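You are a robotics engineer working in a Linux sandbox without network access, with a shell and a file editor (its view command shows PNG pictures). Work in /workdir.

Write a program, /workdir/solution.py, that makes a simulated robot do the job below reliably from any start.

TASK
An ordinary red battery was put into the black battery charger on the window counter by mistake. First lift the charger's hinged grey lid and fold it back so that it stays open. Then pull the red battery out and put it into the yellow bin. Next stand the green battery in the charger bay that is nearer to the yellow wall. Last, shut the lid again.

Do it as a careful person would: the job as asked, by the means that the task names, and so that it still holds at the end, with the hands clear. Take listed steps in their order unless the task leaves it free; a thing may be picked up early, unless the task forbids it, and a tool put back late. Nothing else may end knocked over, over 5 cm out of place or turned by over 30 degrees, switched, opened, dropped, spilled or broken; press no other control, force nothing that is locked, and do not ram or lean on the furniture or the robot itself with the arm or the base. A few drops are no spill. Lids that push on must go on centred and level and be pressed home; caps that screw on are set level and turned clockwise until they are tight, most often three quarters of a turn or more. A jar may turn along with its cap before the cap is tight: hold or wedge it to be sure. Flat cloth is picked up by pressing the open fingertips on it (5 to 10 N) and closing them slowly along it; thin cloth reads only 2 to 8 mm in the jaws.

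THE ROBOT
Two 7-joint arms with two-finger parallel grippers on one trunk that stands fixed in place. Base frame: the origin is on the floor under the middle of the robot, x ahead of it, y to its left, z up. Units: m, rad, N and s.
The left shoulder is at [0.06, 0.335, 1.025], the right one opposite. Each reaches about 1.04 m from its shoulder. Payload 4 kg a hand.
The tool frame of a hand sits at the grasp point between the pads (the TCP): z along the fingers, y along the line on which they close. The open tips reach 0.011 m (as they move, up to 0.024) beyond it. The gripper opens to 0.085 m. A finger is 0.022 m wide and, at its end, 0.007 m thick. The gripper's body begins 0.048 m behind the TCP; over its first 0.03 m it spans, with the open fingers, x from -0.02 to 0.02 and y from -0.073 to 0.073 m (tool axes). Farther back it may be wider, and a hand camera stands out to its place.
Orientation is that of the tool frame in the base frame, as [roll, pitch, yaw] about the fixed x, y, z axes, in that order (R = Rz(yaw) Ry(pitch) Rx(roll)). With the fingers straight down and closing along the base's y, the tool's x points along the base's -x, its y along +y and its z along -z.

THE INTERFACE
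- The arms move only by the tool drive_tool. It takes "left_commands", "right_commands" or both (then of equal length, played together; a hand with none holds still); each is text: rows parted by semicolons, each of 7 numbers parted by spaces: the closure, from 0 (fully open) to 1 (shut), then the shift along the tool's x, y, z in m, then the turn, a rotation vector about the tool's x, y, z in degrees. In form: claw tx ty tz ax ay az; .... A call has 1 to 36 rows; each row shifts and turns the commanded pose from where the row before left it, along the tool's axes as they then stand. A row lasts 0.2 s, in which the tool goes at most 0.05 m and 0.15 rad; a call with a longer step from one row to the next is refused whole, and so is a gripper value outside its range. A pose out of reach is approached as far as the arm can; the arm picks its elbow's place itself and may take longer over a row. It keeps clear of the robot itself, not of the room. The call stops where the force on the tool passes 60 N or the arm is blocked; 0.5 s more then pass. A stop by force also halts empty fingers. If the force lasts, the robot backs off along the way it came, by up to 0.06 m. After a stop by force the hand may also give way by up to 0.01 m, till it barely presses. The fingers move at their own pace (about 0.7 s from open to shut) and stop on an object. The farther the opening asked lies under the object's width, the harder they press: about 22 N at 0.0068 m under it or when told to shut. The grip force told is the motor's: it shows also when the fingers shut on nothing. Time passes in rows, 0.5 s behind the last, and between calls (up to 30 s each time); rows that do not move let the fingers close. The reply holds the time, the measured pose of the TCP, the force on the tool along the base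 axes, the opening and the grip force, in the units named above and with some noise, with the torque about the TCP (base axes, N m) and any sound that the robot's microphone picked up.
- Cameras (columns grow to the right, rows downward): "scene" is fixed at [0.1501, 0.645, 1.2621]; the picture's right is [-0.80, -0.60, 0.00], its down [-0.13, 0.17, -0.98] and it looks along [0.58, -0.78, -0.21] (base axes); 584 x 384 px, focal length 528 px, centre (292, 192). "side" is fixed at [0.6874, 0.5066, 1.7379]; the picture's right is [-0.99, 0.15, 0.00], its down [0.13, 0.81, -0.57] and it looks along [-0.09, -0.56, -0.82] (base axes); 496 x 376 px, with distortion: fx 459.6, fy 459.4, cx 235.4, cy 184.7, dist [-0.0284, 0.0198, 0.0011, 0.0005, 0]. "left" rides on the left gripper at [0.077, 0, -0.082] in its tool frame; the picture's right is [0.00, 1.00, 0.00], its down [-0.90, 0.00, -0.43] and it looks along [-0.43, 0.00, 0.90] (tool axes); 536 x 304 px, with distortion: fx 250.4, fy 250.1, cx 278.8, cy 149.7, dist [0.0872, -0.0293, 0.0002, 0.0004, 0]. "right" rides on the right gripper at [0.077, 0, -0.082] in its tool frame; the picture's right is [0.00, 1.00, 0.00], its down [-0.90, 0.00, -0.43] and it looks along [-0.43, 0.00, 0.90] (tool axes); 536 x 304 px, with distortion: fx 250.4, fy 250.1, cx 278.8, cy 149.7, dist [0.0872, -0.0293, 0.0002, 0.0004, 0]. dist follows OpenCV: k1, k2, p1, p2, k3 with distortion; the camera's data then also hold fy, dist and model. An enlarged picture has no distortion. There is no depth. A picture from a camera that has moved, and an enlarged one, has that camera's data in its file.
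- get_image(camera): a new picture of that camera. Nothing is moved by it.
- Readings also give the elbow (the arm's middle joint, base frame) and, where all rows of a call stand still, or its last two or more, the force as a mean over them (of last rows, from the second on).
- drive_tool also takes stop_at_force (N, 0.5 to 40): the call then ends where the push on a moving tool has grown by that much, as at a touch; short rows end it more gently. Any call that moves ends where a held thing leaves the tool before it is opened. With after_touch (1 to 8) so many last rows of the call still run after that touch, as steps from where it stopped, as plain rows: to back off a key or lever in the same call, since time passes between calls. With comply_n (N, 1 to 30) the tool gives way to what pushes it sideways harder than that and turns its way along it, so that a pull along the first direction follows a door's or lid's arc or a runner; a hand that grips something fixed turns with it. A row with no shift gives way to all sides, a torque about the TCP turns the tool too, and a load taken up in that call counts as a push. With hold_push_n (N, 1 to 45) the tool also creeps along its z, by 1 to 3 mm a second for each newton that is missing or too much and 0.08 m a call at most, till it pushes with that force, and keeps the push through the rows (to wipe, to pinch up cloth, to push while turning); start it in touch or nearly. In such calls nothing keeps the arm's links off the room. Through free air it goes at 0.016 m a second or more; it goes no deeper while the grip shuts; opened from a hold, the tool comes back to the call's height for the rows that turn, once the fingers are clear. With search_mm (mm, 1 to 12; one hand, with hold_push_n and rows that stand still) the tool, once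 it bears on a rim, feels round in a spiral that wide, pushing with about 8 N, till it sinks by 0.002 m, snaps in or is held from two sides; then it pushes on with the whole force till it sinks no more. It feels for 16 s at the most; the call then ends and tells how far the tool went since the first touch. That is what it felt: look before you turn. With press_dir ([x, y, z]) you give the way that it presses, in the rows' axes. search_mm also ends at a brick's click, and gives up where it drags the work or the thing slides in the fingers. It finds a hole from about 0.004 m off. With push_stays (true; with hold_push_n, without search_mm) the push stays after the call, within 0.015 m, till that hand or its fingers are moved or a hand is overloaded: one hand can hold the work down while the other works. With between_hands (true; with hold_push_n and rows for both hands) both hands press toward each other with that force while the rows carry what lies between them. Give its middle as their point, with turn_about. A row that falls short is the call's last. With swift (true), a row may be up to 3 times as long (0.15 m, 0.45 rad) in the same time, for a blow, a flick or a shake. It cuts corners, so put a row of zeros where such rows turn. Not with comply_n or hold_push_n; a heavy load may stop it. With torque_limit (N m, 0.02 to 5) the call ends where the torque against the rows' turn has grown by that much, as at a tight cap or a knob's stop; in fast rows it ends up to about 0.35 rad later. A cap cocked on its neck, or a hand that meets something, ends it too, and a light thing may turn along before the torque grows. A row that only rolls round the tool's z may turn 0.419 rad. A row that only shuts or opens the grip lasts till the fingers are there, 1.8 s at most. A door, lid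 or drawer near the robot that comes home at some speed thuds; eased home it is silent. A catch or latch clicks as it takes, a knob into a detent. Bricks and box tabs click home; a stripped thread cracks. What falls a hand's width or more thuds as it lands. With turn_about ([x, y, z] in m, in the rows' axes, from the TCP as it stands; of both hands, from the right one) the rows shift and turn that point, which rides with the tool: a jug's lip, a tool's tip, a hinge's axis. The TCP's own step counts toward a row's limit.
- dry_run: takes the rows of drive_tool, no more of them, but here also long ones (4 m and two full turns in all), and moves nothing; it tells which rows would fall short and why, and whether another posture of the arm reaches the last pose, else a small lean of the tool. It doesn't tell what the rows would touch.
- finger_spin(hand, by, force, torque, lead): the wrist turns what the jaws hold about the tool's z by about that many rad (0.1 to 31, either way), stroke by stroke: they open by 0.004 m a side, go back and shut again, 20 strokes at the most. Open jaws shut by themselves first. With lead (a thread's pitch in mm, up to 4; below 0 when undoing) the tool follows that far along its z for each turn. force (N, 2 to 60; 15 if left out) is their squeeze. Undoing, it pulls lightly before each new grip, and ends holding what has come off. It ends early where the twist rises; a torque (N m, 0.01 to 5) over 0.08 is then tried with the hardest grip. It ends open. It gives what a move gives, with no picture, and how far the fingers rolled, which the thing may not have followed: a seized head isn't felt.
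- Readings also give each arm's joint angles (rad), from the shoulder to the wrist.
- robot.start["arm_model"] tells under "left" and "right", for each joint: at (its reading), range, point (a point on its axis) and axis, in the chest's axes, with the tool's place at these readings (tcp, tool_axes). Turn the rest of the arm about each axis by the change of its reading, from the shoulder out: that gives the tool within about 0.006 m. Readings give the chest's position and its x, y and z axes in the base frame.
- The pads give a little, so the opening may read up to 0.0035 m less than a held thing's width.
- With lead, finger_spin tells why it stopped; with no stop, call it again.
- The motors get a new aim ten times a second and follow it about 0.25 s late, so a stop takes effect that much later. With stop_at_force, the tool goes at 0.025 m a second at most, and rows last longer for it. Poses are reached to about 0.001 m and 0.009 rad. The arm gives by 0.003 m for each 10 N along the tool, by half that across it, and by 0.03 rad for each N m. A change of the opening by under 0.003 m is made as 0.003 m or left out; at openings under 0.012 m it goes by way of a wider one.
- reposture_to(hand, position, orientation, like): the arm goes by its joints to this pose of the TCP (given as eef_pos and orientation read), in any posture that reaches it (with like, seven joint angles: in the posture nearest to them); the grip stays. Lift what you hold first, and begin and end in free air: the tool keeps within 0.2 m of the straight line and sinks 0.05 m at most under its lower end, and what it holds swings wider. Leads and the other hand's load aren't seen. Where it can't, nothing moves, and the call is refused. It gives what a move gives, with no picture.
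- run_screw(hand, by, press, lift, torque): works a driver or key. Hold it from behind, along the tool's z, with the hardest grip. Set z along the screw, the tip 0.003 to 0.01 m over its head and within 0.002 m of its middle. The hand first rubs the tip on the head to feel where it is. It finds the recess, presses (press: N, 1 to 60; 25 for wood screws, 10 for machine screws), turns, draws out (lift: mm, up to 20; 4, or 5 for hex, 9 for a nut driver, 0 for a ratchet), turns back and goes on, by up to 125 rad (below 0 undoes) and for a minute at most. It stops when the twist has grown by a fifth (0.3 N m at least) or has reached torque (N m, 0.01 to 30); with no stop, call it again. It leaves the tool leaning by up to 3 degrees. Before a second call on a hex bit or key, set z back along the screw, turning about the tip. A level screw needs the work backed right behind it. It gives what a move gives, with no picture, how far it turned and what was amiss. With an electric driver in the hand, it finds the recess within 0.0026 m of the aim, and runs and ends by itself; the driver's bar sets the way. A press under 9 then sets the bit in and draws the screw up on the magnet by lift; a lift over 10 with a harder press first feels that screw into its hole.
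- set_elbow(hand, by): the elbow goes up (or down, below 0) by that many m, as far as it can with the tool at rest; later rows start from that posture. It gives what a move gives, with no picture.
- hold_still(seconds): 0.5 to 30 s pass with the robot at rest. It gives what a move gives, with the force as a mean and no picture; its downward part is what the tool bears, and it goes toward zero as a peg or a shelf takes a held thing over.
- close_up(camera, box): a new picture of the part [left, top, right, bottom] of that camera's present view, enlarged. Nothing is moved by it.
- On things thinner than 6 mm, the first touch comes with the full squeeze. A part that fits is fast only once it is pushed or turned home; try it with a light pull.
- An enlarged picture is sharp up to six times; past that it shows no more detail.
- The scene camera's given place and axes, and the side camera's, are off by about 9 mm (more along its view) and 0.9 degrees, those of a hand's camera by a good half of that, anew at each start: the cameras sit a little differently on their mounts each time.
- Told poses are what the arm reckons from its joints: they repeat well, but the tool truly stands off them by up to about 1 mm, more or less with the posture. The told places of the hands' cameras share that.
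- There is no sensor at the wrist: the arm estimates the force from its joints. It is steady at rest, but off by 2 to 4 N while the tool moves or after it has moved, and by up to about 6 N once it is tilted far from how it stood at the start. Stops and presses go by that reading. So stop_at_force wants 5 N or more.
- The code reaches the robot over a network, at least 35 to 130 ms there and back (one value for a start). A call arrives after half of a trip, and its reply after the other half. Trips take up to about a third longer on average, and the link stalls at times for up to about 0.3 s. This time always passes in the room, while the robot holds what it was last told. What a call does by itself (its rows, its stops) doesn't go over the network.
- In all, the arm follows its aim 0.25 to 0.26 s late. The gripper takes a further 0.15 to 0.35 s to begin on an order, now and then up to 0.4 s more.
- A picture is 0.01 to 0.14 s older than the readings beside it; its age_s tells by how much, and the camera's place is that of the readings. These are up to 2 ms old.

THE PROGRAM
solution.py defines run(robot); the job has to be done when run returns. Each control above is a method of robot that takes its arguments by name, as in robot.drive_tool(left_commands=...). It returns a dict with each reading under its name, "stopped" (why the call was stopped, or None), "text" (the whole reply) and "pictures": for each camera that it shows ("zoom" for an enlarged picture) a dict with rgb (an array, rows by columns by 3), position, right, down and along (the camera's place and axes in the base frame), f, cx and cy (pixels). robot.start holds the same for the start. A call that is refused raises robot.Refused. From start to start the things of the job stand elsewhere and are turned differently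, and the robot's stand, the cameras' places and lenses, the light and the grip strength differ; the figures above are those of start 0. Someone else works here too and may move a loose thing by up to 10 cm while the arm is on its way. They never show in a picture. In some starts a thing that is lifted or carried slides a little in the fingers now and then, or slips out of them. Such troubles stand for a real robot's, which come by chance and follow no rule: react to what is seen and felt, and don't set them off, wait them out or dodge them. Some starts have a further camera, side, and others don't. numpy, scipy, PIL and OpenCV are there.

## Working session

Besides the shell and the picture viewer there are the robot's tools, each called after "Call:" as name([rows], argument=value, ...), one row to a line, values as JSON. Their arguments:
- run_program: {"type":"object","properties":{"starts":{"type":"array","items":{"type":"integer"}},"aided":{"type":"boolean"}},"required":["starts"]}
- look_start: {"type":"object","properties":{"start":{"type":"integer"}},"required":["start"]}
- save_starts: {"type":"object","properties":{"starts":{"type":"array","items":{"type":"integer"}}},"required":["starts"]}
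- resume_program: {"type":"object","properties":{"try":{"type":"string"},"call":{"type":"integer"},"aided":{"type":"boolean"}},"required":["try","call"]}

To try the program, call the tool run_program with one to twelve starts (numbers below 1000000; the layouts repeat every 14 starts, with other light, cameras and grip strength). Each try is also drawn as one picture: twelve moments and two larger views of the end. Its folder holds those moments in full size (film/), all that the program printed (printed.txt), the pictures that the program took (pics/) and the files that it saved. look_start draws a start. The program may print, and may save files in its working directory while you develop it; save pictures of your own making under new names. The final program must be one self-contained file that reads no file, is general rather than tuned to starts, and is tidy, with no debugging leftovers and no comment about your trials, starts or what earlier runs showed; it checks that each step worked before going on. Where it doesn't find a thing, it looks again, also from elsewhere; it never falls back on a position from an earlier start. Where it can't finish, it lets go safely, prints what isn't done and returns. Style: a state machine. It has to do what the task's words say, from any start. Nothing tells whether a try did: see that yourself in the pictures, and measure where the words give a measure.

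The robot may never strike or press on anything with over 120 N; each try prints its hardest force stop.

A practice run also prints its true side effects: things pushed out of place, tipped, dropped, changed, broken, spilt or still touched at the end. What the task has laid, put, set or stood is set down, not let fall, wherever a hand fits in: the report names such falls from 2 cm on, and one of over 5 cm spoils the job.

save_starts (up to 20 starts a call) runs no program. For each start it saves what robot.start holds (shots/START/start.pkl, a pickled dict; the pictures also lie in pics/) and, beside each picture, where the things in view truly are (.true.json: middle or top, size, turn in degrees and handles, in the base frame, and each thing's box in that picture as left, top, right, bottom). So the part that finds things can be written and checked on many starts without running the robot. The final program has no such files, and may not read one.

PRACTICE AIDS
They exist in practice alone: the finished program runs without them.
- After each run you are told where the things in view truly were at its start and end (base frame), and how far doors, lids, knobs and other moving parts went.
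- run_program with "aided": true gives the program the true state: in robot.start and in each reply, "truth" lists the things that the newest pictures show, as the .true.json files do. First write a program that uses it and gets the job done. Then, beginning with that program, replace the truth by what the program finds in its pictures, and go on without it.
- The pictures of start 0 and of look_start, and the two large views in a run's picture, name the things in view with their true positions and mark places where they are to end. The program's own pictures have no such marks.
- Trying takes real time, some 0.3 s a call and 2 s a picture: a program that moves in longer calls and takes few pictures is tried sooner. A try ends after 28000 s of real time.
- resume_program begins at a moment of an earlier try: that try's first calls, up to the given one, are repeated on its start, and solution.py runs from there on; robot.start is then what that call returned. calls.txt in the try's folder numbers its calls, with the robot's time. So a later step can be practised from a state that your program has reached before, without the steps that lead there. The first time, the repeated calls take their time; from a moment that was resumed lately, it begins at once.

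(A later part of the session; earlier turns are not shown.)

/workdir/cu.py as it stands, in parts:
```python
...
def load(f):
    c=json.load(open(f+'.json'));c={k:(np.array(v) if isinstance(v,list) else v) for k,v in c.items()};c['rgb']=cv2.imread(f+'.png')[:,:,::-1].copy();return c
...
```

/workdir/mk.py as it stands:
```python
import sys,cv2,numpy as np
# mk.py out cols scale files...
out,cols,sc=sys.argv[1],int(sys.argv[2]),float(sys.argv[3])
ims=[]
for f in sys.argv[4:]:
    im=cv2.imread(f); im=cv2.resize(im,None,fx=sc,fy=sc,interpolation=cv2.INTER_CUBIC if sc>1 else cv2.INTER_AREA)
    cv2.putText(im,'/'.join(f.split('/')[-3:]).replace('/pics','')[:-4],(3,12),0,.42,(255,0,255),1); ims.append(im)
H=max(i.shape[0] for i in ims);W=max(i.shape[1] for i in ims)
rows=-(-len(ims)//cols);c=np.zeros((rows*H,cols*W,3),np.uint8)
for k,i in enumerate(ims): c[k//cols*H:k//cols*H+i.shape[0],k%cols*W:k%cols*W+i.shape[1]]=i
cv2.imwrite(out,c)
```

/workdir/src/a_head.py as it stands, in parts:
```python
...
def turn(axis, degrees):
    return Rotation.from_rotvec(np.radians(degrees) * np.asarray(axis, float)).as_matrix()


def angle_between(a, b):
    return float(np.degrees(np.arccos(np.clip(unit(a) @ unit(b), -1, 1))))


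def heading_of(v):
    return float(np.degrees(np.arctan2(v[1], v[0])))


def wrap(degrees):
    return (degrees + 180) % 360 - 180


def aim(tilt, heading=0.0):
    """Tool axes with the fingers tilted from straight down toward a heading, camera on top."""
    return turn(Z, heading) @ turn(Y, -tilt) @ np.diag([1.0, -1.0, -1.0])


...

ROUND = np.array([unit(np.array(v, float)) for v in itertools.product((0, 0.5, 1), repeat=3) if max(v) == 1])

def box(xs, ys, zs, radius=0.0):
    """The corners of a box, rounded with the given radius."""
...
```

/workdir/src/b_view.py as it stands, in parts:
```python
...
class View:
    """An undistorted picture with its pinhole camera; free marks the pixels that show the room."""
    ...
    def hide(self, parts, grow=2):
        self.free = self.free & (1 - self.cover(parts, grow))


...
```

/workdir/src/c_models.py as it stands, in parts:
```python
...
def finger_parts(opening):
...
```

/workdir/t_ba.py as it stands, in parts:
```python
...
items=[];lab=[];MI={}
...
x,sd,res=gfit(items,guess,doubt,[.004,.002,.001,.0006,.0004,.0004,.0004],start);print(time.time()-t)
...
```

View /workdir/v/a.png

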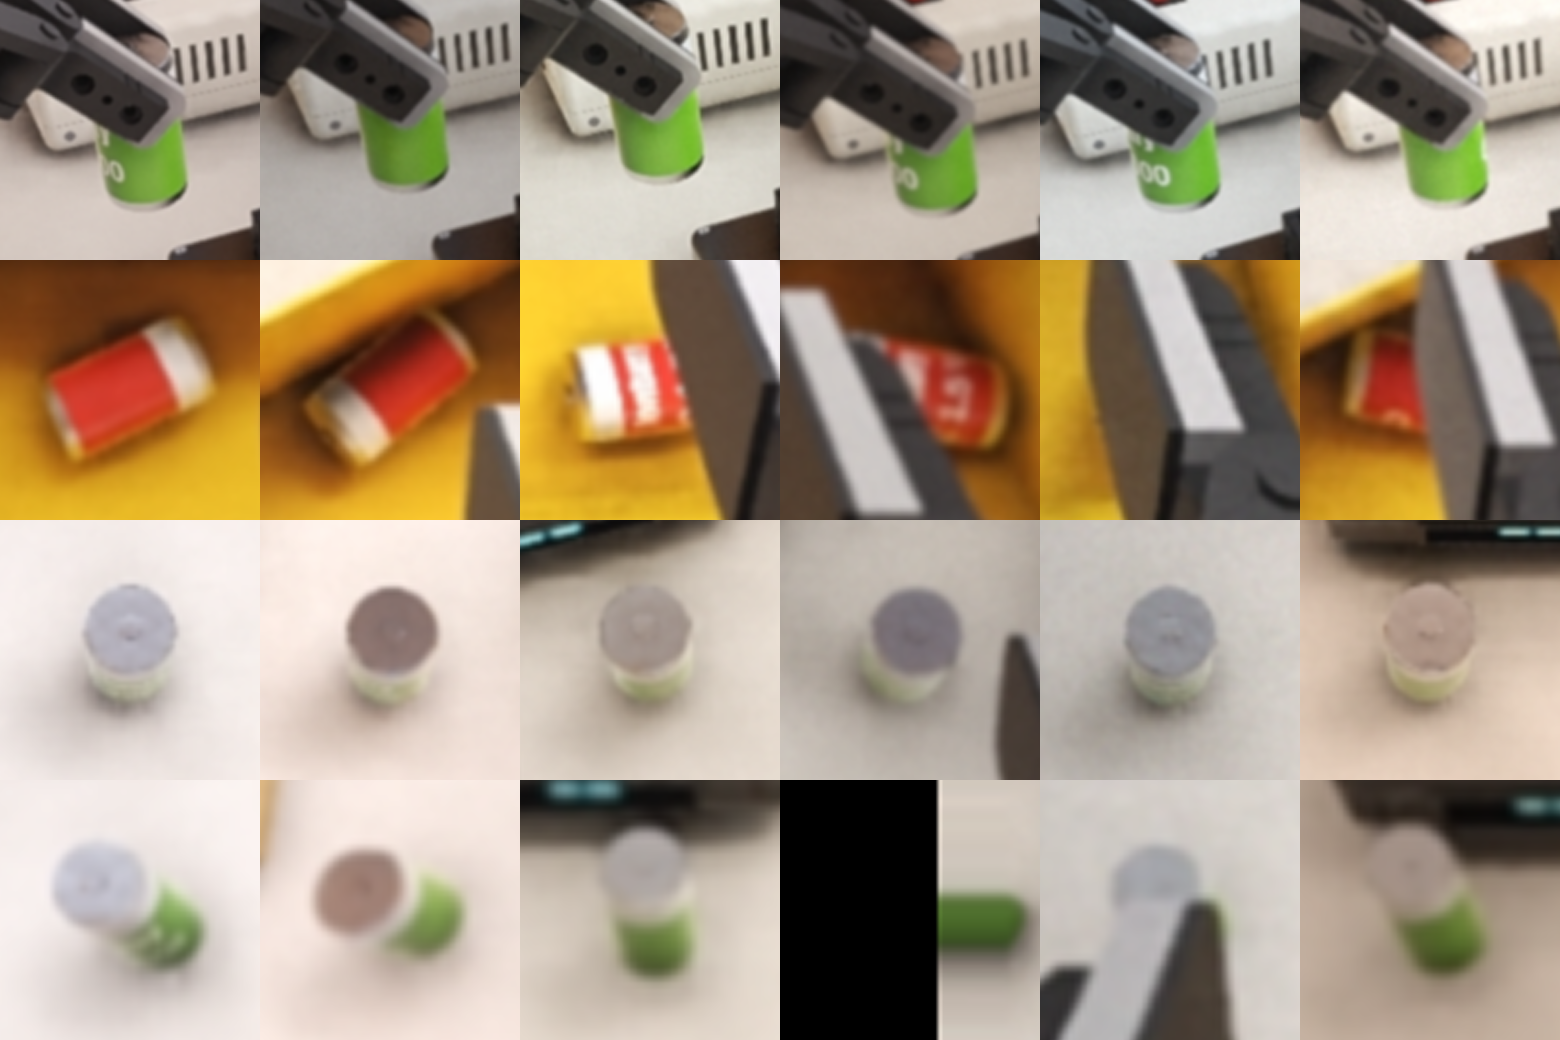

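```bash
cd /workdir
cat > src/f_arm.py <<'E'


# ---------------------------------------------------------------- an arm with its camera

def twist_and_swing(start, end):
    """Split a change of tool axes into a roll about the fingers (rad) and a swing of the fingers."""
    change = Rotation.from_matrix(start.T @ end)
    *_, along, scalar = change.as_quat()
    twist = np.radians(wrap(np.degrees(2 * np.arctan2(along, scalar))))
    return twist, (change * Rotation.from_rotvec(-twist * Z)).as_rotvec()


def between(start, end, step, extra_roll=0.0):
    """Poses on the way from one pose to another, none more than a row apart."""
    twist, swing = twist_and_swing(start.axes, end.axes)
    twist += extra_roll
    count = int(np.ceil(max(np.linalg.norm(end.place - start.place) / step,
                            np.hypot(twist, np.linalg.norm(swing)) / 0.13, 1)))
    return [Pose(start.place + share * (end.place - start.place),
                 start.axes @ (Rotation.from_rotvec(share * swing) * Rotation.from_rotvec(share * twist * Z)).as_matrix())
            for share in np.arange(1, count + 1) / count]


class Arm:
    def __init__(self, robot, side):
        self.robot, self.side, self.reading = robot, side, robot.start
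        self.claw, self.mount = 0.0, np.zeros(6)
        self.lens = View(robot.start["pictures"][side])
        self.camera = Pose(self.pose.local(self.lens.origin), self.pose.axes.T @ self.lens.axes)

    @property
    def pose(self):
        return Pose(np.array(self.reading[self.side + "_eef_pos"], float),
                    Rotation.from_euler("xyz", self.reading[self.side + "_orientation"]).as_matrix())

    @property
    def opening(self):
        return max(self.reading[self.side + "_opening"], 0.0)

    def rows(self, poses):
        rows = []
        for before, after in zip([self.pose] + poses, poses):
            spin = Rotation.from_matrix(before.axes.T @ after.axes).as_rotvec(degrees=True)
            rows.append(" ".join(f"{v:.5f}" for v in (self.claw, *before.local(after.place), *spin)))
        return rows

    def play(self, poses, **options):
        """Drive through poses that lie a row apart; tell whether no call was stopped."""
        for first in range(0, len(poses), 36):
            rows = "; ".join(self.rows(poses[first:first + 36]))
            self.reading = self.robot.drive_tool(**{self.side + "_commands": rows}, **options)
            if self.reading["stopped"]:
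                return False
        return True

    def route(self, way, step):
        poses = [self.pose]
        for goal in way:
            twist = twist_and_swing(poses[-1].axes, goal.axes)[0]
            poses += between(poses[-1], goal, step)
        return poses[1:]

    def move(self, *way, step=0.035, **options):
        return self.play(self.route(way, step), **options)

    def grip(self, opening):
        self.claw = float(np.clip(1 - opening / FULL_OPENING, 0, 1))
        self.play([self.pose])

    def view_of(self, picture):
        view = View(picture, self.mount)
        view.hide([self.pose.world(part) for part in finger_parts(self.opening)], int(0.015 * view.f))
        return view

    def look(self):
        return self.view_of(self.robot.get_image(camera=self.side)["pictures"][self.side])

    def zoom(self, points):
        """An enlarged picture that holds the points."""
        seen = self.camera.local(self.pose.local(points))
        seen = Rotation.from_rotvec(self.mount[3:]).inv().apply(seen - self.mount[:3])
        pixels = self.lens.centre + self.lens.f * seen[:, :2] / np.maximum(seen[:, 2:], 0.01)
        size = np.array(self.lens.free.shape[::-1])
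        half = size / 2 * np.clip((1.15 * np.ptp(pixels, axis=0) / size).max(), 1 / 6, 1)
        middle = np.clip((pixels.min(0) + pixels.max(0)) / 2, half, size - half)
        frame = [int(round(v)) for v in (*(middle - half), *(middle + half))]
        return self.robot.close_up(camera=self.side, box=frame)["pictures"]["zoom"]
E
python - <<'E'
s=open('src/a_head.py').read()
s=s.replace('''ROUND = np''','''class Pose(namedtuple("Pose", "place axes")):
    def world(self, points):
        return points @ self.axes.T + self.place

    def local(self, points):
        return (points - self.place) @ self.axes

    def shifted(self, by):
        return Pose(self.place + by, self.axes)


ROUND = np''')
open('src/a_head.py','w').write(s)
E
cat > rec.py <<'E'


# ---- dev recorder
import pickle as _pk
def log(*a):
    with open('log.txt','a') as f: print(*a,file=f)
np.set_printoptions(precision=4,suppress=True,linewidth=220)
class Rec:
    def __init__(s,robot):
        s.r=robot;s.start=robot.start;s.Refused=robot.Refused;s.n=0;s.T={};s.last=robot.start;s.tag='x';s.extra={};s.upd(robot.start)
    def upd(s,r):
        for t in r.get('truth',[]): s.T[t['name']]=t
    def __getattr__(s,name):
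        def call(**kw):
            r=getattr(s.r,name)(**kw);s.upd(r)
            if name in('get_image','close_up'):
                s.n+=1;pc=dict(list(r['pictures'].values())[0]);im=pc.pop('rgb');f=f'k{s.n:03d}_{s.tag}'
                d={k:v for k,v in s.last.items() if k not in('pictures','truth','arm_model','text')};d.update(pic=pc,all=dict(s.T),camera=kw['camera'],seen=[t['name'] for t in r.get('truth',[])],**s.extra)
                cv2.imwrite(f+'.png',im[:,:,::-1]);_pk.dump(d,open(f+'.pkl','wb'))
            elif name=='dry_run': log('   dry',repr(r['text'][:400]),{k:v for k,v in r.items() if k not in('text','pictures','truth')} if s.n<3 else '')
            else:
                s.last=r;h='right' if 'right_commands' in kw else 'left'
                extra=[l[:200] for l in r['text'].split('\n') if not l.startswith(('left','right','chest','clock'))]
                R=Rotation.from_euler('xyz',r[h+'_orientation']).as_matrix()
                log(f"{r['clock']} {s.tag} {h[0]} {np.array(r[h+'_eef_pos'])} t{angle_between(R[:,2],-Z):.0f} h{heading_of(R[:,2]):.0f} F{r[h+'_force']} o{r[h+'_opening']} g{r[h+'_gripper_force']} q{np.round(r[h+'_joint angles'],1)}",{k:v for k,v in kw.items() if 'commands' not in k} or '',extra or '')
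            return r
        return call
E
cat > exp2.py <<'E'
def run(robot):
    robot=Rec(robot);T=robot.T
    a,b=Arm(robot,'left'),Arm(robot,'right')
    P=lambda p,R:Pose(np.array(p,float),R)
    C=lambda n:np.array(T[n]['centre'])
    def tag(t): robot.tag=t
    rng=np.random.default_rng(int(abs(robot.start['right_eef_pos'][1])*1e4)+int(robot.start['pictures']['left']['rgb'].sum())%1000)
    for extra in(0,2*np.pi,-2*np.pi):
        robot.dry_run(left_commands='; '.join(a.rows(between(a.pose,P([.45,.28,1.22],aim(50,0)),.05,extra)[3::4][-36:])))
    robot.dry_run(left_commands='; '.join(a.rows([P([.99,.28,1.22],a.pose.axes)])))
    b.claw=a.claw=1-.04/.085
    b.move(P([.36,-.4,1.22],aim(20,100)))
    tag('rpads');b.look();b.zoom(b.pose.world(box((.011,.011),(-.034,.034),(-.025,.03))))
    a.move(P([.42,.28,1.22],aim(0,-90)),P([.42,.32,1.22],aim(50,0)))
    tag('pads');a.look();a.zoom(a.pose.world(box((.011,.011),(-.034,.034),(-.025,.03))))
    a.claw=0
    def survey(t,full):
        tag(t)
        for x,ys in((.42,(.34,.24,.14,.04,-.06)),(.52,(-.11,-.01,.09,.19,.29))):
            for y in ys if full else ys[::2]:
                a.move(P([x,y,1.22],aim(50,0)));a.look()
    survey('survey',1)
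    def inspect(n,t):
        tag(t);c=C(n)
        for h in(-40,0,40):
            R=aim(55,h);along=R@a.camera.axes[:,2];up=R@a.camera.axes[:,1]
            cam=c-along*.3+up*.05
            a.move(P(cam-R@a.camera.place,R));a.look();a.zoom(C(n)+box(*[(-.035,.035)]*3))
    G='rechargeable battery';inspect(G,'standing')
    H=np.array(T['battery charger lid']['pivot']);R=aim(65)
    def tip(deg,side,gap=0,r=.103):
        t=np.radians(deg);u=np.array([-np.cos(t),0,np.sin(t)]);n=np.array([np.sin(t),0,np.cos(t)])
        return P(H+u*r+n*(-.004+side*(.004+gap))-R[:,2]*.024+side*R[:,0]*.011,R)
    a.claw=1;tag('lid');pre=tip(0,-1,.008).shifted(-R[:,2]*.05)
    a.move(pre.shifted(Z*.12),pre,tip(0,-1,.008),*[tip(x,-1) for x in np.linspace(0,100,21)[1:]]);a.move(a.pose.shifted(-R[:,2]*.06))
    for n in('battery',G):
        tag('pick');a.claw=1-.05/.085;c=C(n);hd=-10 if n=='battery' else (-15 if c[1]<H[1]+.02 else 20) if c[0]>.7 else 0
        g=P(c+turn(Z,hd)@[-.013,0,.026],aim(35 if n==G else 45,hd))
        a.move(a.pose.shifted(Z*(1.12-a.pose.place[2])),g.shifted(Z*(1.12-g.place[2])),g.shifted(Z*.04));a.move(g,stop_at_force=6);a.grip(0);a.move(g.shifted(Z*.15))
        spot=np.array([H[0]-rng.uniform(.17,.25),H[1]+rng.uniform(-.06,.04),.99]) if n==G else np.array([H[0]-rng.uniform(.14,.18),H[1]+rng.uniform(-.1,.2),1.0])
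        R2=aim(rng.uniform(10,25),rng.uniform(-40,40))@turn(Z,rng.uniform(-50,50))
        a.move(P(spot+Z*.1,R2),P(spot,R2));a.grip(.085);a.move(a.pose.shifted(Z*.12));a.move(P([.45,.3,1.22],aim(50)))
        survey('lostred' if n=='battery' else 'lostgreen',0)
        if C(n)[2]>.8: inspect(n,'lyingred' if n=='battery' else 'lyinggreen')
        print(n,T[n])
E
cat src/[abcf]*.py rec.py exp2.py > solution.py && python -c "import solution"
```

```text
(no output)
```

Call:
run_program(starts=[24], aided=true)

```text
start 24: the program ran to its end; ended at 113 s after 99 calls; force stops 0; side effects: dry cell was dropped, not set down; battery was let fall 19 cm into its place; picture: runs/007_start24/film.png
truly, at the start (base frame, m): battery charger lid middle [0.903, 0.07, 0.973], turned to -0.0 degrees (shut 0.0, open 100.0); battery middle [0.888, 0.1, 0.94], turned 0.0 degrees; parts bin middle [0.611, -0.112, 0.925], turned -172.0 degrees; rechargeable battery middle [0.736, 0.224, 0.905], turned 34.0 degrees; battery charger first bay top [0.888, 0.1, 0.915], turned -90.0 degrees; light bulb middle [0.668, 0.21, 0.945], turned -90.0 degrees; light bulb middle [0.668, 0.3, 0.945], turned -90.0 degrees
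truly, at the end (base frame, m): battery charger lid middle [0.957, 0.07, 1.027], turned to 99.6 degrees (shut 0.0, open 100.0); battery middle [0.727, 0.122, 0.893], turned 83.0 degrees; parts bin middle [0.611, -0.112, 0.925], turned -172.0 degrees; rechargeable battery middle [0.791, 0.141, 0.905], turned 21.0 degrees; battery charger first bay top [0.888, 0.1, 0.915], turned -90.0 degrees; light bulb middle [0.667, 0.209, 0.945], turned -121.0 degrees; light bulb middle [0.668, 0.3, 0.945], turned -90.0 degrees; battery charger middle [0.898, 0.07, 0.924], turned -90.0 degrees; bulb rack middle [0.668, 0.3, 0.897], turned -90.0 degrees; charging pad middle [0.858, -0.15, 0.888], turned -90.0 degrees; bulb tester test switch middle [0.874, 0.295, 0.948], turned to -28.0 degrees (shut -28.0, open 28.0); window counter first drawer middle [0.747, 0.225, 0.741], slid to 0.0 (shut 0.0, open 0.335); light bulb middle [0.668, 0.39, 0.945], turned -90.0 degrees; battery charger cord middle [1.008, 0.048, 0.9]; battery charger plug middle [1.046, 0.035, 0.98], turned -90.0 degrees; hard disk middle [0.648, -0.45, 0.965], turned -90.0 degrees
truly, parts that move: battery charger lid turns from 0 (shut) to 100 (open) degrees: -0 at the start, -0 to 99.6 on the way, 99.6 at the end; bulb tester test switch turns from -28 (shut) to 28 (open) degrees: -28 at the start, -28 to -28 on the way, -28 at the end; window counter first drawer slides from 0 (shut) to 335 (open) mm: 0 at the start, 0 to 0 on the way, 0 at the end; window counter second drawer slides from 0 (shut) to 335 (open) mm: 0 at the start, 0 to 0 on the way, 0 at the end
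battery {'name': 'battery', 'centre': [0.727, 0.122, 0.893], 'size': [0.026, 0.026, 0.05], 'yaw': 83.0, 'tilt': 90, 'foot_top_z': [0.875, 0.911]}
rechargeable battery {'name': 'rechargeable battery', 'centre': [0.791, 0.141, 0.905], 'size': [0.026, 0.026, 0.05], 'yaw': 21.0, 'tilt': 0, 'foot_top_z': [0.88, 0.93]}
```

```bash
cd /workdir && head -12 runs/007_start24/log.txt | cut -c1-700; grep -n "pick" runs/007_start24/log.txt | cut -c1-220; R=runs/007_start24; python mk.py v/a.png 3 1 $R/k00[24569]*.png $R/k012*.png $R/k01[68]*.png $R/k030*.png
```

```text
   dry 'every row is in reach' {'stopped': None, 'every row is in reach': ''}
   dry 'left hand would fall short: row 3, 4, 5, 6 (row 3: joint 6, 7 at its end (1 is at the shoulder); short by 0.009 m and 0.175 rad; another posture of the arm reaches the last pose)' {'stopped': None, 'left hand would fall short': 'row 3, 4, 5, 6 (row 3: joint 6, 7 at its end (1 is at the shoulder); short by 0.009 m and 0.175 rad; another posture of the arm reaches the last pose)'}
   dry 'left hand would fall short: row 15, 16, 17, 18 (row 15: joint 6, 7 at its end (1 is at the shoulder); short by 0.008 m and 0.506 rad; another posture of the arm reaches the last pose)' {'stopped': None, 'left hand would fall short': 'row 15, 16, 17, 18 (row 15: joint 6, 7 at its end (1 is at the shoulder); short by 0.008 m and 0.506 rad; another posture of the arm reaches the last pose)'}
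   dry 'left hand would fall short: row 1 (row 1: joint 6 at its end (1 is at the shoulder); short by 0.45 m and 0.0 rad; no clear posture reaches the last pose from here)' {'stopped': None, 'left hand would fall short': 'row 1 (row 1: joint 6 at its end (1 is at the shoulder); short by 0.45 m and 0.0 rad; no clear posture reaches the last pose from here)'}
3.3 x r [ 0.3597 -0.4006  1.2193] t20 h100 F[0.6, -0.8, 0.7] o0.04 g0.1 q[-0.1  0.1  0.6  1.2 -0.4  2.   2.2]  
9.4 rpads l [0.4204 0.3201 1.2193] t50 h-0 F[2.2, -0.9, -1.6] o0.0397 g0.0 q[ 0.1 -0.5  0.   2.   0.1  0.8 -0.2]  
11.2 survey l [0.42   0.3398 1.2201] t50 h-0 F[1.6, -3.2, -2.1] o0.0853 g0.1 q[ 0.2 -0.5  0.1  2.   0.1  0.8 -0.1]  
12.5 survey l [0.4206 0.2399 1.2201] t50 h0 F[0.9, 0.3, -0.8] o0.0853 g0.2 q[ 0.  -0.4 -0.3  1.9  0.2  0.8 -0.4]  
13.8 survey l [0.4193 0.1402 1.2193] t50 h0 F[1.1, 1.4, -1.5] o0.0853 g0.0 q[-0.2 -0.3 -0.8  1.8  0.3  0.9 -0.8]  
15.2 survey l [0.4209 0.0398 1.2217] t50 h0 F[-0.6, 1.8, -0.5] o0.0853 g0.1 q[-0.7 -0.3 -1.5  1.6  0.4  1.  -1. ]  
16.5 survey l [ 0.4194 -0.0596  1.219 ] t50 h0 F[-0.2, -0.6, -2.0] o0.0853 g0.0 q[-1.1 -0.5 -1.8  1.4  0.2  1.1 -0.9]  
17.9 survey l [ 0.5202 -0.111   1.2207] t50 h-0 F[-0.1, 1.1, -1.0] o0.0853 g0.0 q[-1.6 -0.6 -2.   1.1  0.   1.1 -0.8]  
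22:43.5 pick l [0.8751 0.1012 1.0059] t45 h-10 F[1.2, -1.6, -1.9] o0.0497 g0.1 q[-0.   1.1 -1.1  0.9 -1.7 -0.9  2.4]  
23:45.6 pick l [0.875  0.1015 0.9654] t45 h-10 F[1.1, -0.2, 0.1] o0.0497 g0.0 q[-0.1  1.1 -1.1  1.  -1.7 -0.8  2.3] {'stop_at_force': 6} 
24:47.0 pick l [0.8749 0.1015 0.9654] t45 h-10 F[1.0, -0.3, 0.0] o0.0257 g21.3 q[-0.1  1.1 -1.1  1.  -1.7 -0.8  2.3]  
25:48.6 pick l [0.8759 0.1022 1.1155] t45 h-10 F[0.6, -0.8, -1.8] o0.0257 g21.5 q[ 0.1  1.  -1.2  0.6 -1.8 -1.1  2.7]  
26:49.9 pick l [0.8523 0.1106 1.1108] t34 h-5 F[0.0, 0.8, -2.2] o0.0257 g21.5 q[ 0.3  1.1 -1.2  0.  -1.9 -1.4  2.9]  
27:51.7 pick l [0.8522 0.1104 1.1113] t34 h-5 F[1.1, -2.5, -0.6] o0.0853 g0.1 q[ 0.3  1.1 -1.2  0.  -1.8 -1.4  3. ]  ['heard: thud']
28:52.6 pick l [0.8511 0.1113 1.1157] t35 h-5 F[-1.0, -0.5, -2.4] o0.0853 g0.0 q[ 0.3  1.1 -1.2  0.  -1.8 -1.5  3. ]  
29:56.7 pick l [0.4505 0.301  1.2194] t50 h-0 F[1.7, -2.2, -2.1] o0.0853 g0.0 q[-1.6  0.6 -2.5  1.9 -2.1 -1.2  2.1]  
39:81.3 pick l [0.7231 0.2191 0.9712] t35 h20 F[0.4, -0.3, -0.7] o0.05 g0.0 q[-0.2  0.8 -1.   1.4 -1.8 -1.1  1.7]  
40:82.6 pick l [0.7239 0.221  0.9666] t35 h21 F[0.4, -1.0, -1.2] o0.05 g0.1 q[-0.2  0.8 -0.9  1.4 -1.8 -1.1  1.7] {'stop_at_force': 6} ["stopped in row 1 (left hand): the force on the tool changed by as much as was asked
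41:84.2 pick l [0.7239 0.2203 0.9684] t35 h20 F[2.4, 0.9, 0.7] o0.0 g17.2 q[-0.2  0.8 -0.9  1.4 -1.8 -1.1  1.7]  
42:85.5 pick l [0.7231 0.2187 1.0795] t35 h20 F[0.1, -0.7, -2.6] o0.0 g18.1 q[-0.2  0.7 -1.   1.2 -2.  -1.3  1.9]  
43:87.9 pick l [0.7129 0.0634 0.9896] t23 h-23 F[1.0, 0.5, -0.3] o0.0 g17.1 q[-0.   1.  -1.1  1.  -2.1 -1.2  2.1]  
44:89.6 pick l [0.7129 0.0634 0.9896] t23 h-23 F[1.0, 0.5, -0.4] o0.0853 g0.1 q[-0.   1.  -1.1  1.  -2.1 -1.2  2.1]  
45:91.0 pick l [0.7126 0.0632 1.1098] t23 h-24 F[0.5, -1.0, -2.8] o0.0853 g0.0 q[ 0.1  0.9 -1.2  0.7 -2.2 -1.5  2.2]  
46:93.9 pick l [0.4488 0.2984 1.2202] t50 h0 F[1.2, -1.0, -1.8] o0.0853 g0.1 q[-1.6  0.6 -2.5  1.9 -2.1 -1.2  2.1]  
```

View /workdir/v/a.png

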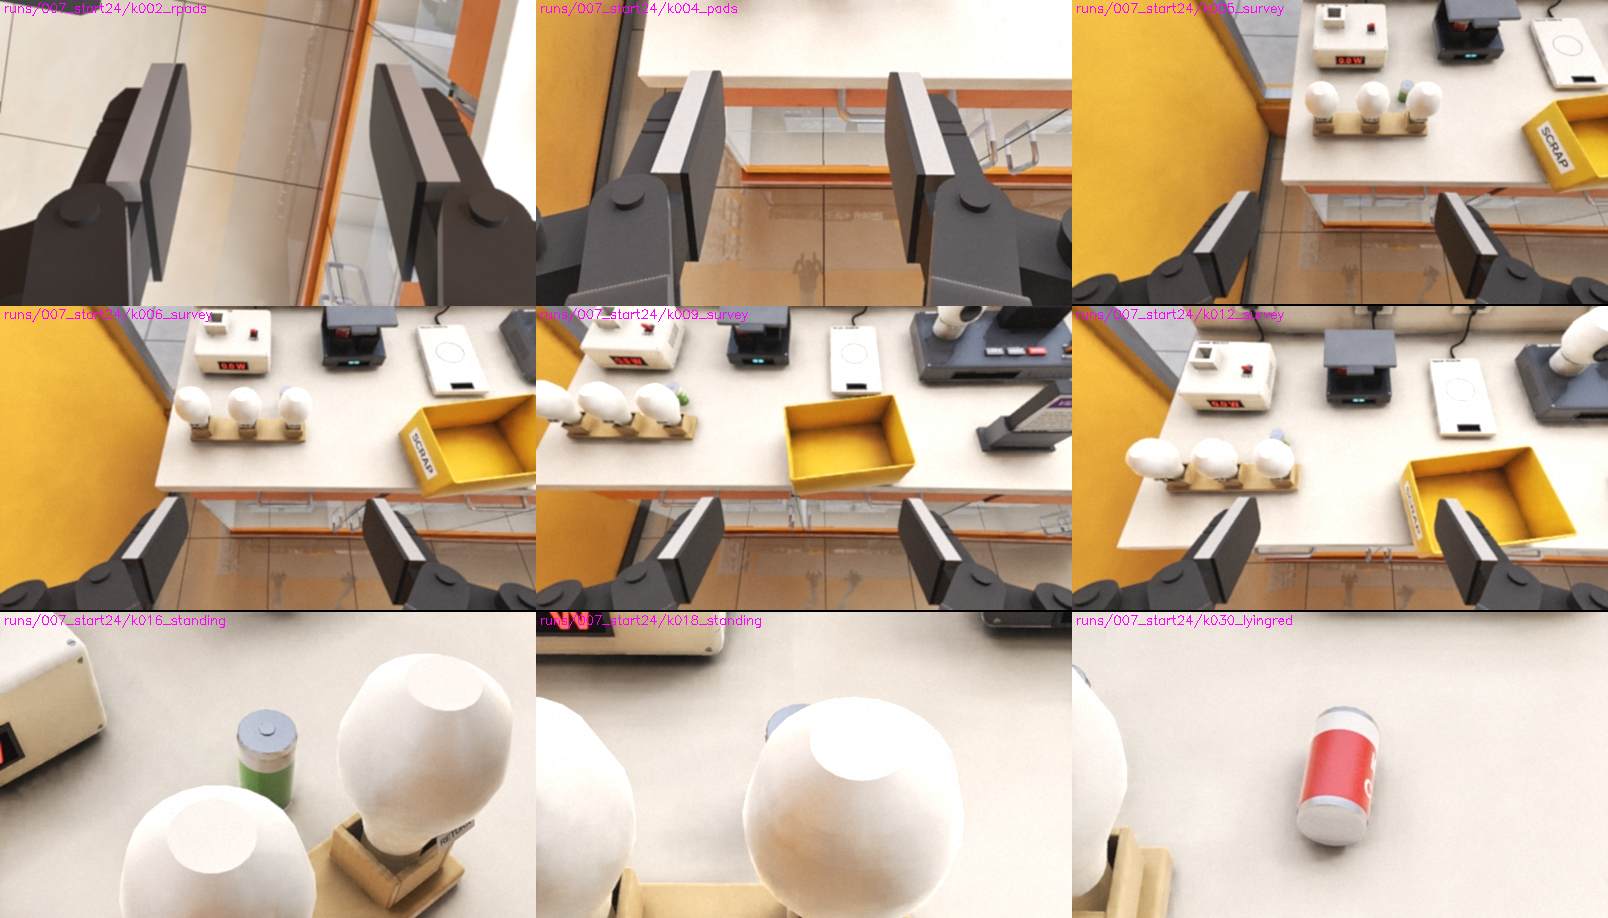

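```bash
cd /workdir && sed -n '12,22p;30,38p' runs/007_start24/log.txt | sed 's/F\[[^]]*\]//' | cut -c1-150; python - <<'E'
from dv import *
for f in sorted(glob.glob('runs/007_start24/k*.pkl')):
    d=pickle.load(open(f,'rb'));print(f[17:21],d['left_elbow'],d['all'].get('rechargeable battery',{}).get('centre'),'rechargeable battery' in d['seen'],end=' | ') if int(f[18:21])%3==0 else 0
st=pickle.load(open('shots/2/start.pkl','rb'));print();print(st['arm_model']['left'])
E
cat kin.py; grep -v lid runs/006_start3/log.txt | grep -o "^[0-9.]* [a-z]* \|q\[[^]]*\]" | paste - - | awk 'NR%3==1' | cut -c1-80
```

```text
17.9 survey l [ 0.5202 -0.111   1.2207] t50 h-0  o0.0853 g0.0 q[-1.6 -0.6 -2.   1.1  0.   1.1 -0.8]  
19.4 survey l [ 0.5196 -0.0091  1.22  ] t50 h-0  o0.0853 g0.1 q[-1.4 -0.4 -1.9  1.4  0.1  0.9 -0.7]  
20.6 survey l [0.5203 0.0889 1.2201] t50 h-1  o0.0853 g0.1 q[-1.2 -0.2 -1.7  1.6  0.4  0.8 -0.8]  
22.3 survey l [0.5189 0.1911 1.2201] t50 h0  o0.0853 g0.1 q[-0.6 -0.2 -0.9  1.7  0.2  0.7 -0.5]  
23.6 survey l [0.52   0.2888 1.22  ] t50 h0  o0.0853 g0.0 q[-0.4 -0.2 -0.4  1.8 -0.1  0.6 -0. ]  
26.5 standing l [0.6071 0.3341 1.0341] t55 h-40  o0.0853 g0.0 q[-0.5  0.4 -0.1  1.9 -1.3  0.9  2. ]  
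30.9 standing l [0.5661 0.2255 1.0315] t55 h0  o0.0853 g0.0 q[-0.6  0.4 -1.2  2.2 -1.2 -0.7  1.1]  
32.9 standing l [0.6056 0.1163 1.033 ] t55 h40  o0.0853 g0.2 q[ 0.4  0.8 -0.8  1.5 -1.7 -1.7  1. ]  
40.0 lid l [0.937  0.0694 1.0815] t65 h-0  o0.0 g17.6 q[ 0.2  1.1 -0.9  0.8 -1.4 -0.8  1.9]  
41.0 lid l [0.8822 0.0707 1.1073] t65 h-0  o0.0 g18.1 q[ 0.1  0.9 -0.9  1.  -1.3 -0.8  1.8]  
43.5 pick l [0.8751 0.1012 1.0059] t45 h-10  o0.0497 g0.1 q[-0.   1.1 -1.1  0.9 -1.7 -0.9  2.4]  
57.7 lostred l [0.4198 0.3397 1.2212] t50 h0  o0.0853 g0.0 q[-1.6  0.7 -2.6  2.  -2.1 -1.3  2.1]  
59.6 lostred l [0.4208 0.1397 1.2198] t50 h1  o0.0853 g0.0 q[-1.5  0.2 -2.6  1.8 -2.2 -1.2  1.8]  
61.6 lostred l [ 0.42   -0.0601  1.2198] t50 h-0  o0.0853 g0.1 q[-1.5 -0.3 -2.6  1.4 -2.4 -1.2  1.9]  
63.8 lostred l [ 0.5181 -0.1098  1.2211] t50 h-0  o0.0853 g0.2 q[-1.8 -0.5 -2.7  1.1 -2.6 -1.1  2.1]  
66.4 lostred l [0.5209 0.0895 1.2205] t50 h-0  o0.0853 g0.0 q[-1.8 -0.1 -2.5  1.6 -2.5 -0.9  2.2]  
68.3 lostred l [0.5193 0.2901 1.2191] t50 h0  o0.0853 g0.1 q[-1.9  0.3 -2.4  1.8 -2.4 -0.8  2.4]  
70.7 lyingred l [0.5983 0.2321 1.0219] t55 h-40  o0.0853 g0.2 q[-1.1  0.8 -1.5  2.  -1.9 -0.3  2.8]  
74.8 lyingred l [0.5579 0.1243 1.0203] t55 h0  o0.0853 g0.0 q[-0.2  0.7 -1.4  2.1 -1.3 -1.4  1.1]  
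77.5 lyingred l [0.5968 0.0142 1.0219] t55 h40  o0.0853 g0.0 q[ 0.6  1.  -0.9  1.2 -1.6 -1.8  1.1]  
k003 [-0.128, 0.3621, 1.4002] [0.736, 0.224, 0.905] True | k006 [-0.1149, 0.3369, 1.4069] [0.736, 0.224, 0.905] True | k009 [-0.038, 0.1631, 1.3989] [0.736, 0.224, 0.905] True | k012 [0.0131, 0.2521, 1.4361] [0.736, 0.224, 0.905] True | k015 [0.1933, 0.4071, 1.417] [0.736, 0.224, 0.905] True | k018 [0.1749, 0.4129, 1.4211] [0.736, 0.224, 0.905] True | k021 [0.0269, 0.6022, 1.3439] [0.736, 0.224, 0.905] True | k024 [0.0891, 0.14, 1.4] [0.736, 0.224, 0.905] True | k027 [0.2, 0.608, 1.3081] [0.736, 0.224, 0.905] True | k030 [0.329, 0.403, 1.3409] [0.736, 0.224, 0.905] True | k033 [0.0253, 0.6, 1.346] [0.791, 0.141, 0.905] True | k036 [0.0899, 0.1381, 1.398] [0.791, 0.141, 0.905] True | k039 [0.2489, 0.6381, 1.2398] [0.791, 0.141, 0.905] True | k042 [0.2762, 0.389, 1.3811] [0.791, 0.141, 0.905] True | 
{'at': [2.05076, -0.46251, 1.20183, 1.4392, 0.44803, 1.8497, 2.38534], 'range': [[-3.05433, 3.05433], [-2.19911, 2.19911], [-3.05433, 3.05433], [0.03491, 2.53073], [-3.05433, 3.05433], [-2.04204, 2.04204], [-3.05433, 3.05433]], 'point': [[0.06, 0.33, -0.1284], [0.0648, 0.3275, 0.0], [0.1138, 0.4078, 0.1883], [0.1526, 0.4874, 0.3792], [0.2939, 0.3465, 0.4396], [0.3679, 0.2765, 0.4689], [0.368, 0.2762, 0.3015]], 'axis': [[0.0, 0.0, -1.0], [0.887, -0.4618, 0.0], [0.206, 0.3957, 0.895], [0.7053, 0.5739, -0.4161], [0.6995, -0.6588, 0.277], [0.6856, 0.728, 0.0001], [0.0013, -0.0011, -1.0]], 'slides': [False, False, False, False, False, False, False], 'tcp': [0.3682, 0.2761, 0.1594], 'tool_axes': [[-1.0, -0.0008, -0.0013], [-0.0008, 1.0, -0.0011], [0.0013, -0.0011, -1.0]]}
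import pickle,numpy as np
from scipy.spatial.transform import Rotation as Rot
s=pickle.load(open('shots/0/start.pkl','rb'))
M=s['arm_model']['left']; CH=np.array(s['chest position'])
def fk(q,M=M):
    R=np.eye(3);t=np.zeros(3);pts=[];axs=[]
    for i in range(7):
        a=np.array(M['axis'][i]);a/=np.linalg.norm(a);p=np.array(M['point'][i])
        pts.append(R@p+t+CH);axs.append(R@a)
        Ri=Rot.from_rotvec(a*(q[i]-M['at'][i])).as_matrix()
        t=R@(p-Ri@p)+t;R=R@Ri
    return R@np.array(M['tcp'])+t+CH,R@np.array(M['tool_axes']).T,np.array(pts),np.array(axs)
if __name__=='__main__':
    p,R,pts,_=fk(M['at']);print(p,R);print(np.linalg.norm(np.diff(pts,axis=0),axis=1))
    print(np.linalg.norm(pts[3]-pts[1]),np.linalg.norm(pts[5]-pts[3]),np.linalg.norm(p-pts[5]))
    sh=np.array([.06,.335,1.025])
    for name,P in [('bay',(.888,.1,.955)),('bay0',(.838,.2,.955)),('lidtop',(.975,.07,1.08)),('lidtop0',(.925,.17,1.08)),('green',(.84,-.05,.92))]:
        print(name,[(th,round(float(np.linalg.norm(np.array(P)-.309*np.array([np.sin(np.radians(th)),0,-np.cos(np.radians(th))])-sh)),3)) for th in range(0,91,10)])
3.0  	q[ 0.31  0.18  0.14  0.99 -0.03  1.96  1.38]
10.5  	q[-0.04  0.17 -1.21  1.48  0.99  1.28 -1.28]
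17.9 tab 	q[ 0.15  0.87 -0.67  1.64  2.17  0.94 -2.13]
25.3  	q[-0.09  0.81 -0.88  1.4   1.39  0.71 -1.13]
28.6 settle 	q[-0.06  0.93 -0.91  1.13  1.28  0.78 -0.87]
  	34.1 pull 
  	37.7 carry 
39.5 touch 	q[ 0.26  0.62 -0.98  1.38  1.25  1.01 -1.2 ]
q[ 0.29  0.64 -1.    1.31  1.19  1.07 -1.14]	44.8  
q[ 0.18  0.49 -0.5   1.52  0.88  0.57 -0.89]	51.6  
q[ 0.36  0.7  -0.15  1.56  1.16  0.24 -1.22]	  
q[ 0.12  0.66 -0.46  1.35  0.88  0.54 -0.83]	  
67.7 over 	q[ 0.11  0.82 -0.45  1.16  0.87  0.55 -0.74]
71.1 settle 	q[ 0.11  0.82 -0.45  1.16  0.87  0.55 -0.73]
q[ 0.12  0.82 -0.45  1.16  0.87  0.55 -0.74]	74.3 settle 
77.8 grip 	q[ 0.12  0.85 -0.42  1.21  0.94  0.48 -0.82]
82.7  	q[-0.14  0.12  0.18  1.59 -0.88  1.59  1.76]
87.9 shut 	q[ 0.32  0.69 -0.08  1.28  1.15  0.2  -1.18]
94.6  	q[ 1.05  0.66  0.94  1.76  0.91 -0.29 -1.36]
103.4  	q[ 0.2   0.2  -0.32  2.24  2.52  0.99 -2.7 ]
```

```bash
cd /workdir && python - <<'E'
s=open('exp2.py').read()
a=s.index("    for extra in(0");b=s.index("    b.claw=a.claw")
s=s[:a]+"""    def home(p,R):
        a.reading=robot.reposture_to(hand='left',position=list(p),orientation=list(Rotation.from_matrix(R).as_euler('xyz')),like=[0,.2,0,1.7,0,.8,0])
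"""+s[b:]
s=s.replace("a.move(P([.42,.28,1.22],aim(0,-90)),P([.42,.32,1.22],aim(50,0)))","home([.45,.32,1.22],aim(50));a.grip(.04)")
s=s.replace("((.42,(.34,.24,.14,.04,-.06)),(.52,(-.11,-.01,.09,.19,.29)))","((.47,(.34,.24,.14,.04,-.06)),(.58,(-.06,.04,.14,.24,.34)))").replace("a.move(P([x,y,1.22],aim(50,0)));a.look()","a.move(P([x,y,1.22],aim(50 if x<.5 else 42,0)));a.look()")
s=s.replace("g.shifted(Z*.04));a.move(g,stop","g.shifted(Z*.07));a.look();g=g.shifted(C(n)-c);a.move(g.shifted(Z*.07),g.shifted(Z*.03));a.move(g,stop")
s=s.replace("R2=aim(rng.uniform(10,25),rng.uniform(-40,40))@turn(Z,rng.uniform(-50,50))","R2=aim(rng.uniform(55,65),rng.uniform(-30,10))@turn(Z,rng.choice([-1,1])*rng.uniform(20,60))")
s=s.replace("a.move(P([.45,.3,1.22],aim(50)))","a.move(P([.5,.25,1.22],aim(50)));a.reading=robot.set_elbow(hand='left',by=.3);home([.47,.3,1.22],aim(50))")
s=s.replace(".04),.99])",".04),1.03])").replace(".2),1.0])",".05),1.03])").replace("print(n,T[n])","")
open('exp2.py','w').write(s)
s=open('rec.py').read()
s=s.replace("""q{np.round(r[h+'_joint angles'],1)}\"""","""q{np.round(r[h+'_joint angles'],1)} e{np.round(r[h+'_elbow'],2)} {name if name!='drive_tool' else ''}\"""").replace(""",{k:v for k,v in r.items() if k not in('text','pictures','truth')} if s.n<3 else ''""","")
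open('rec.py','w').write(s)
E
cat src/[abcf]*.py rec.py exp2.py > solution.py && python -c "import solution"
```

```text
(no output)
```

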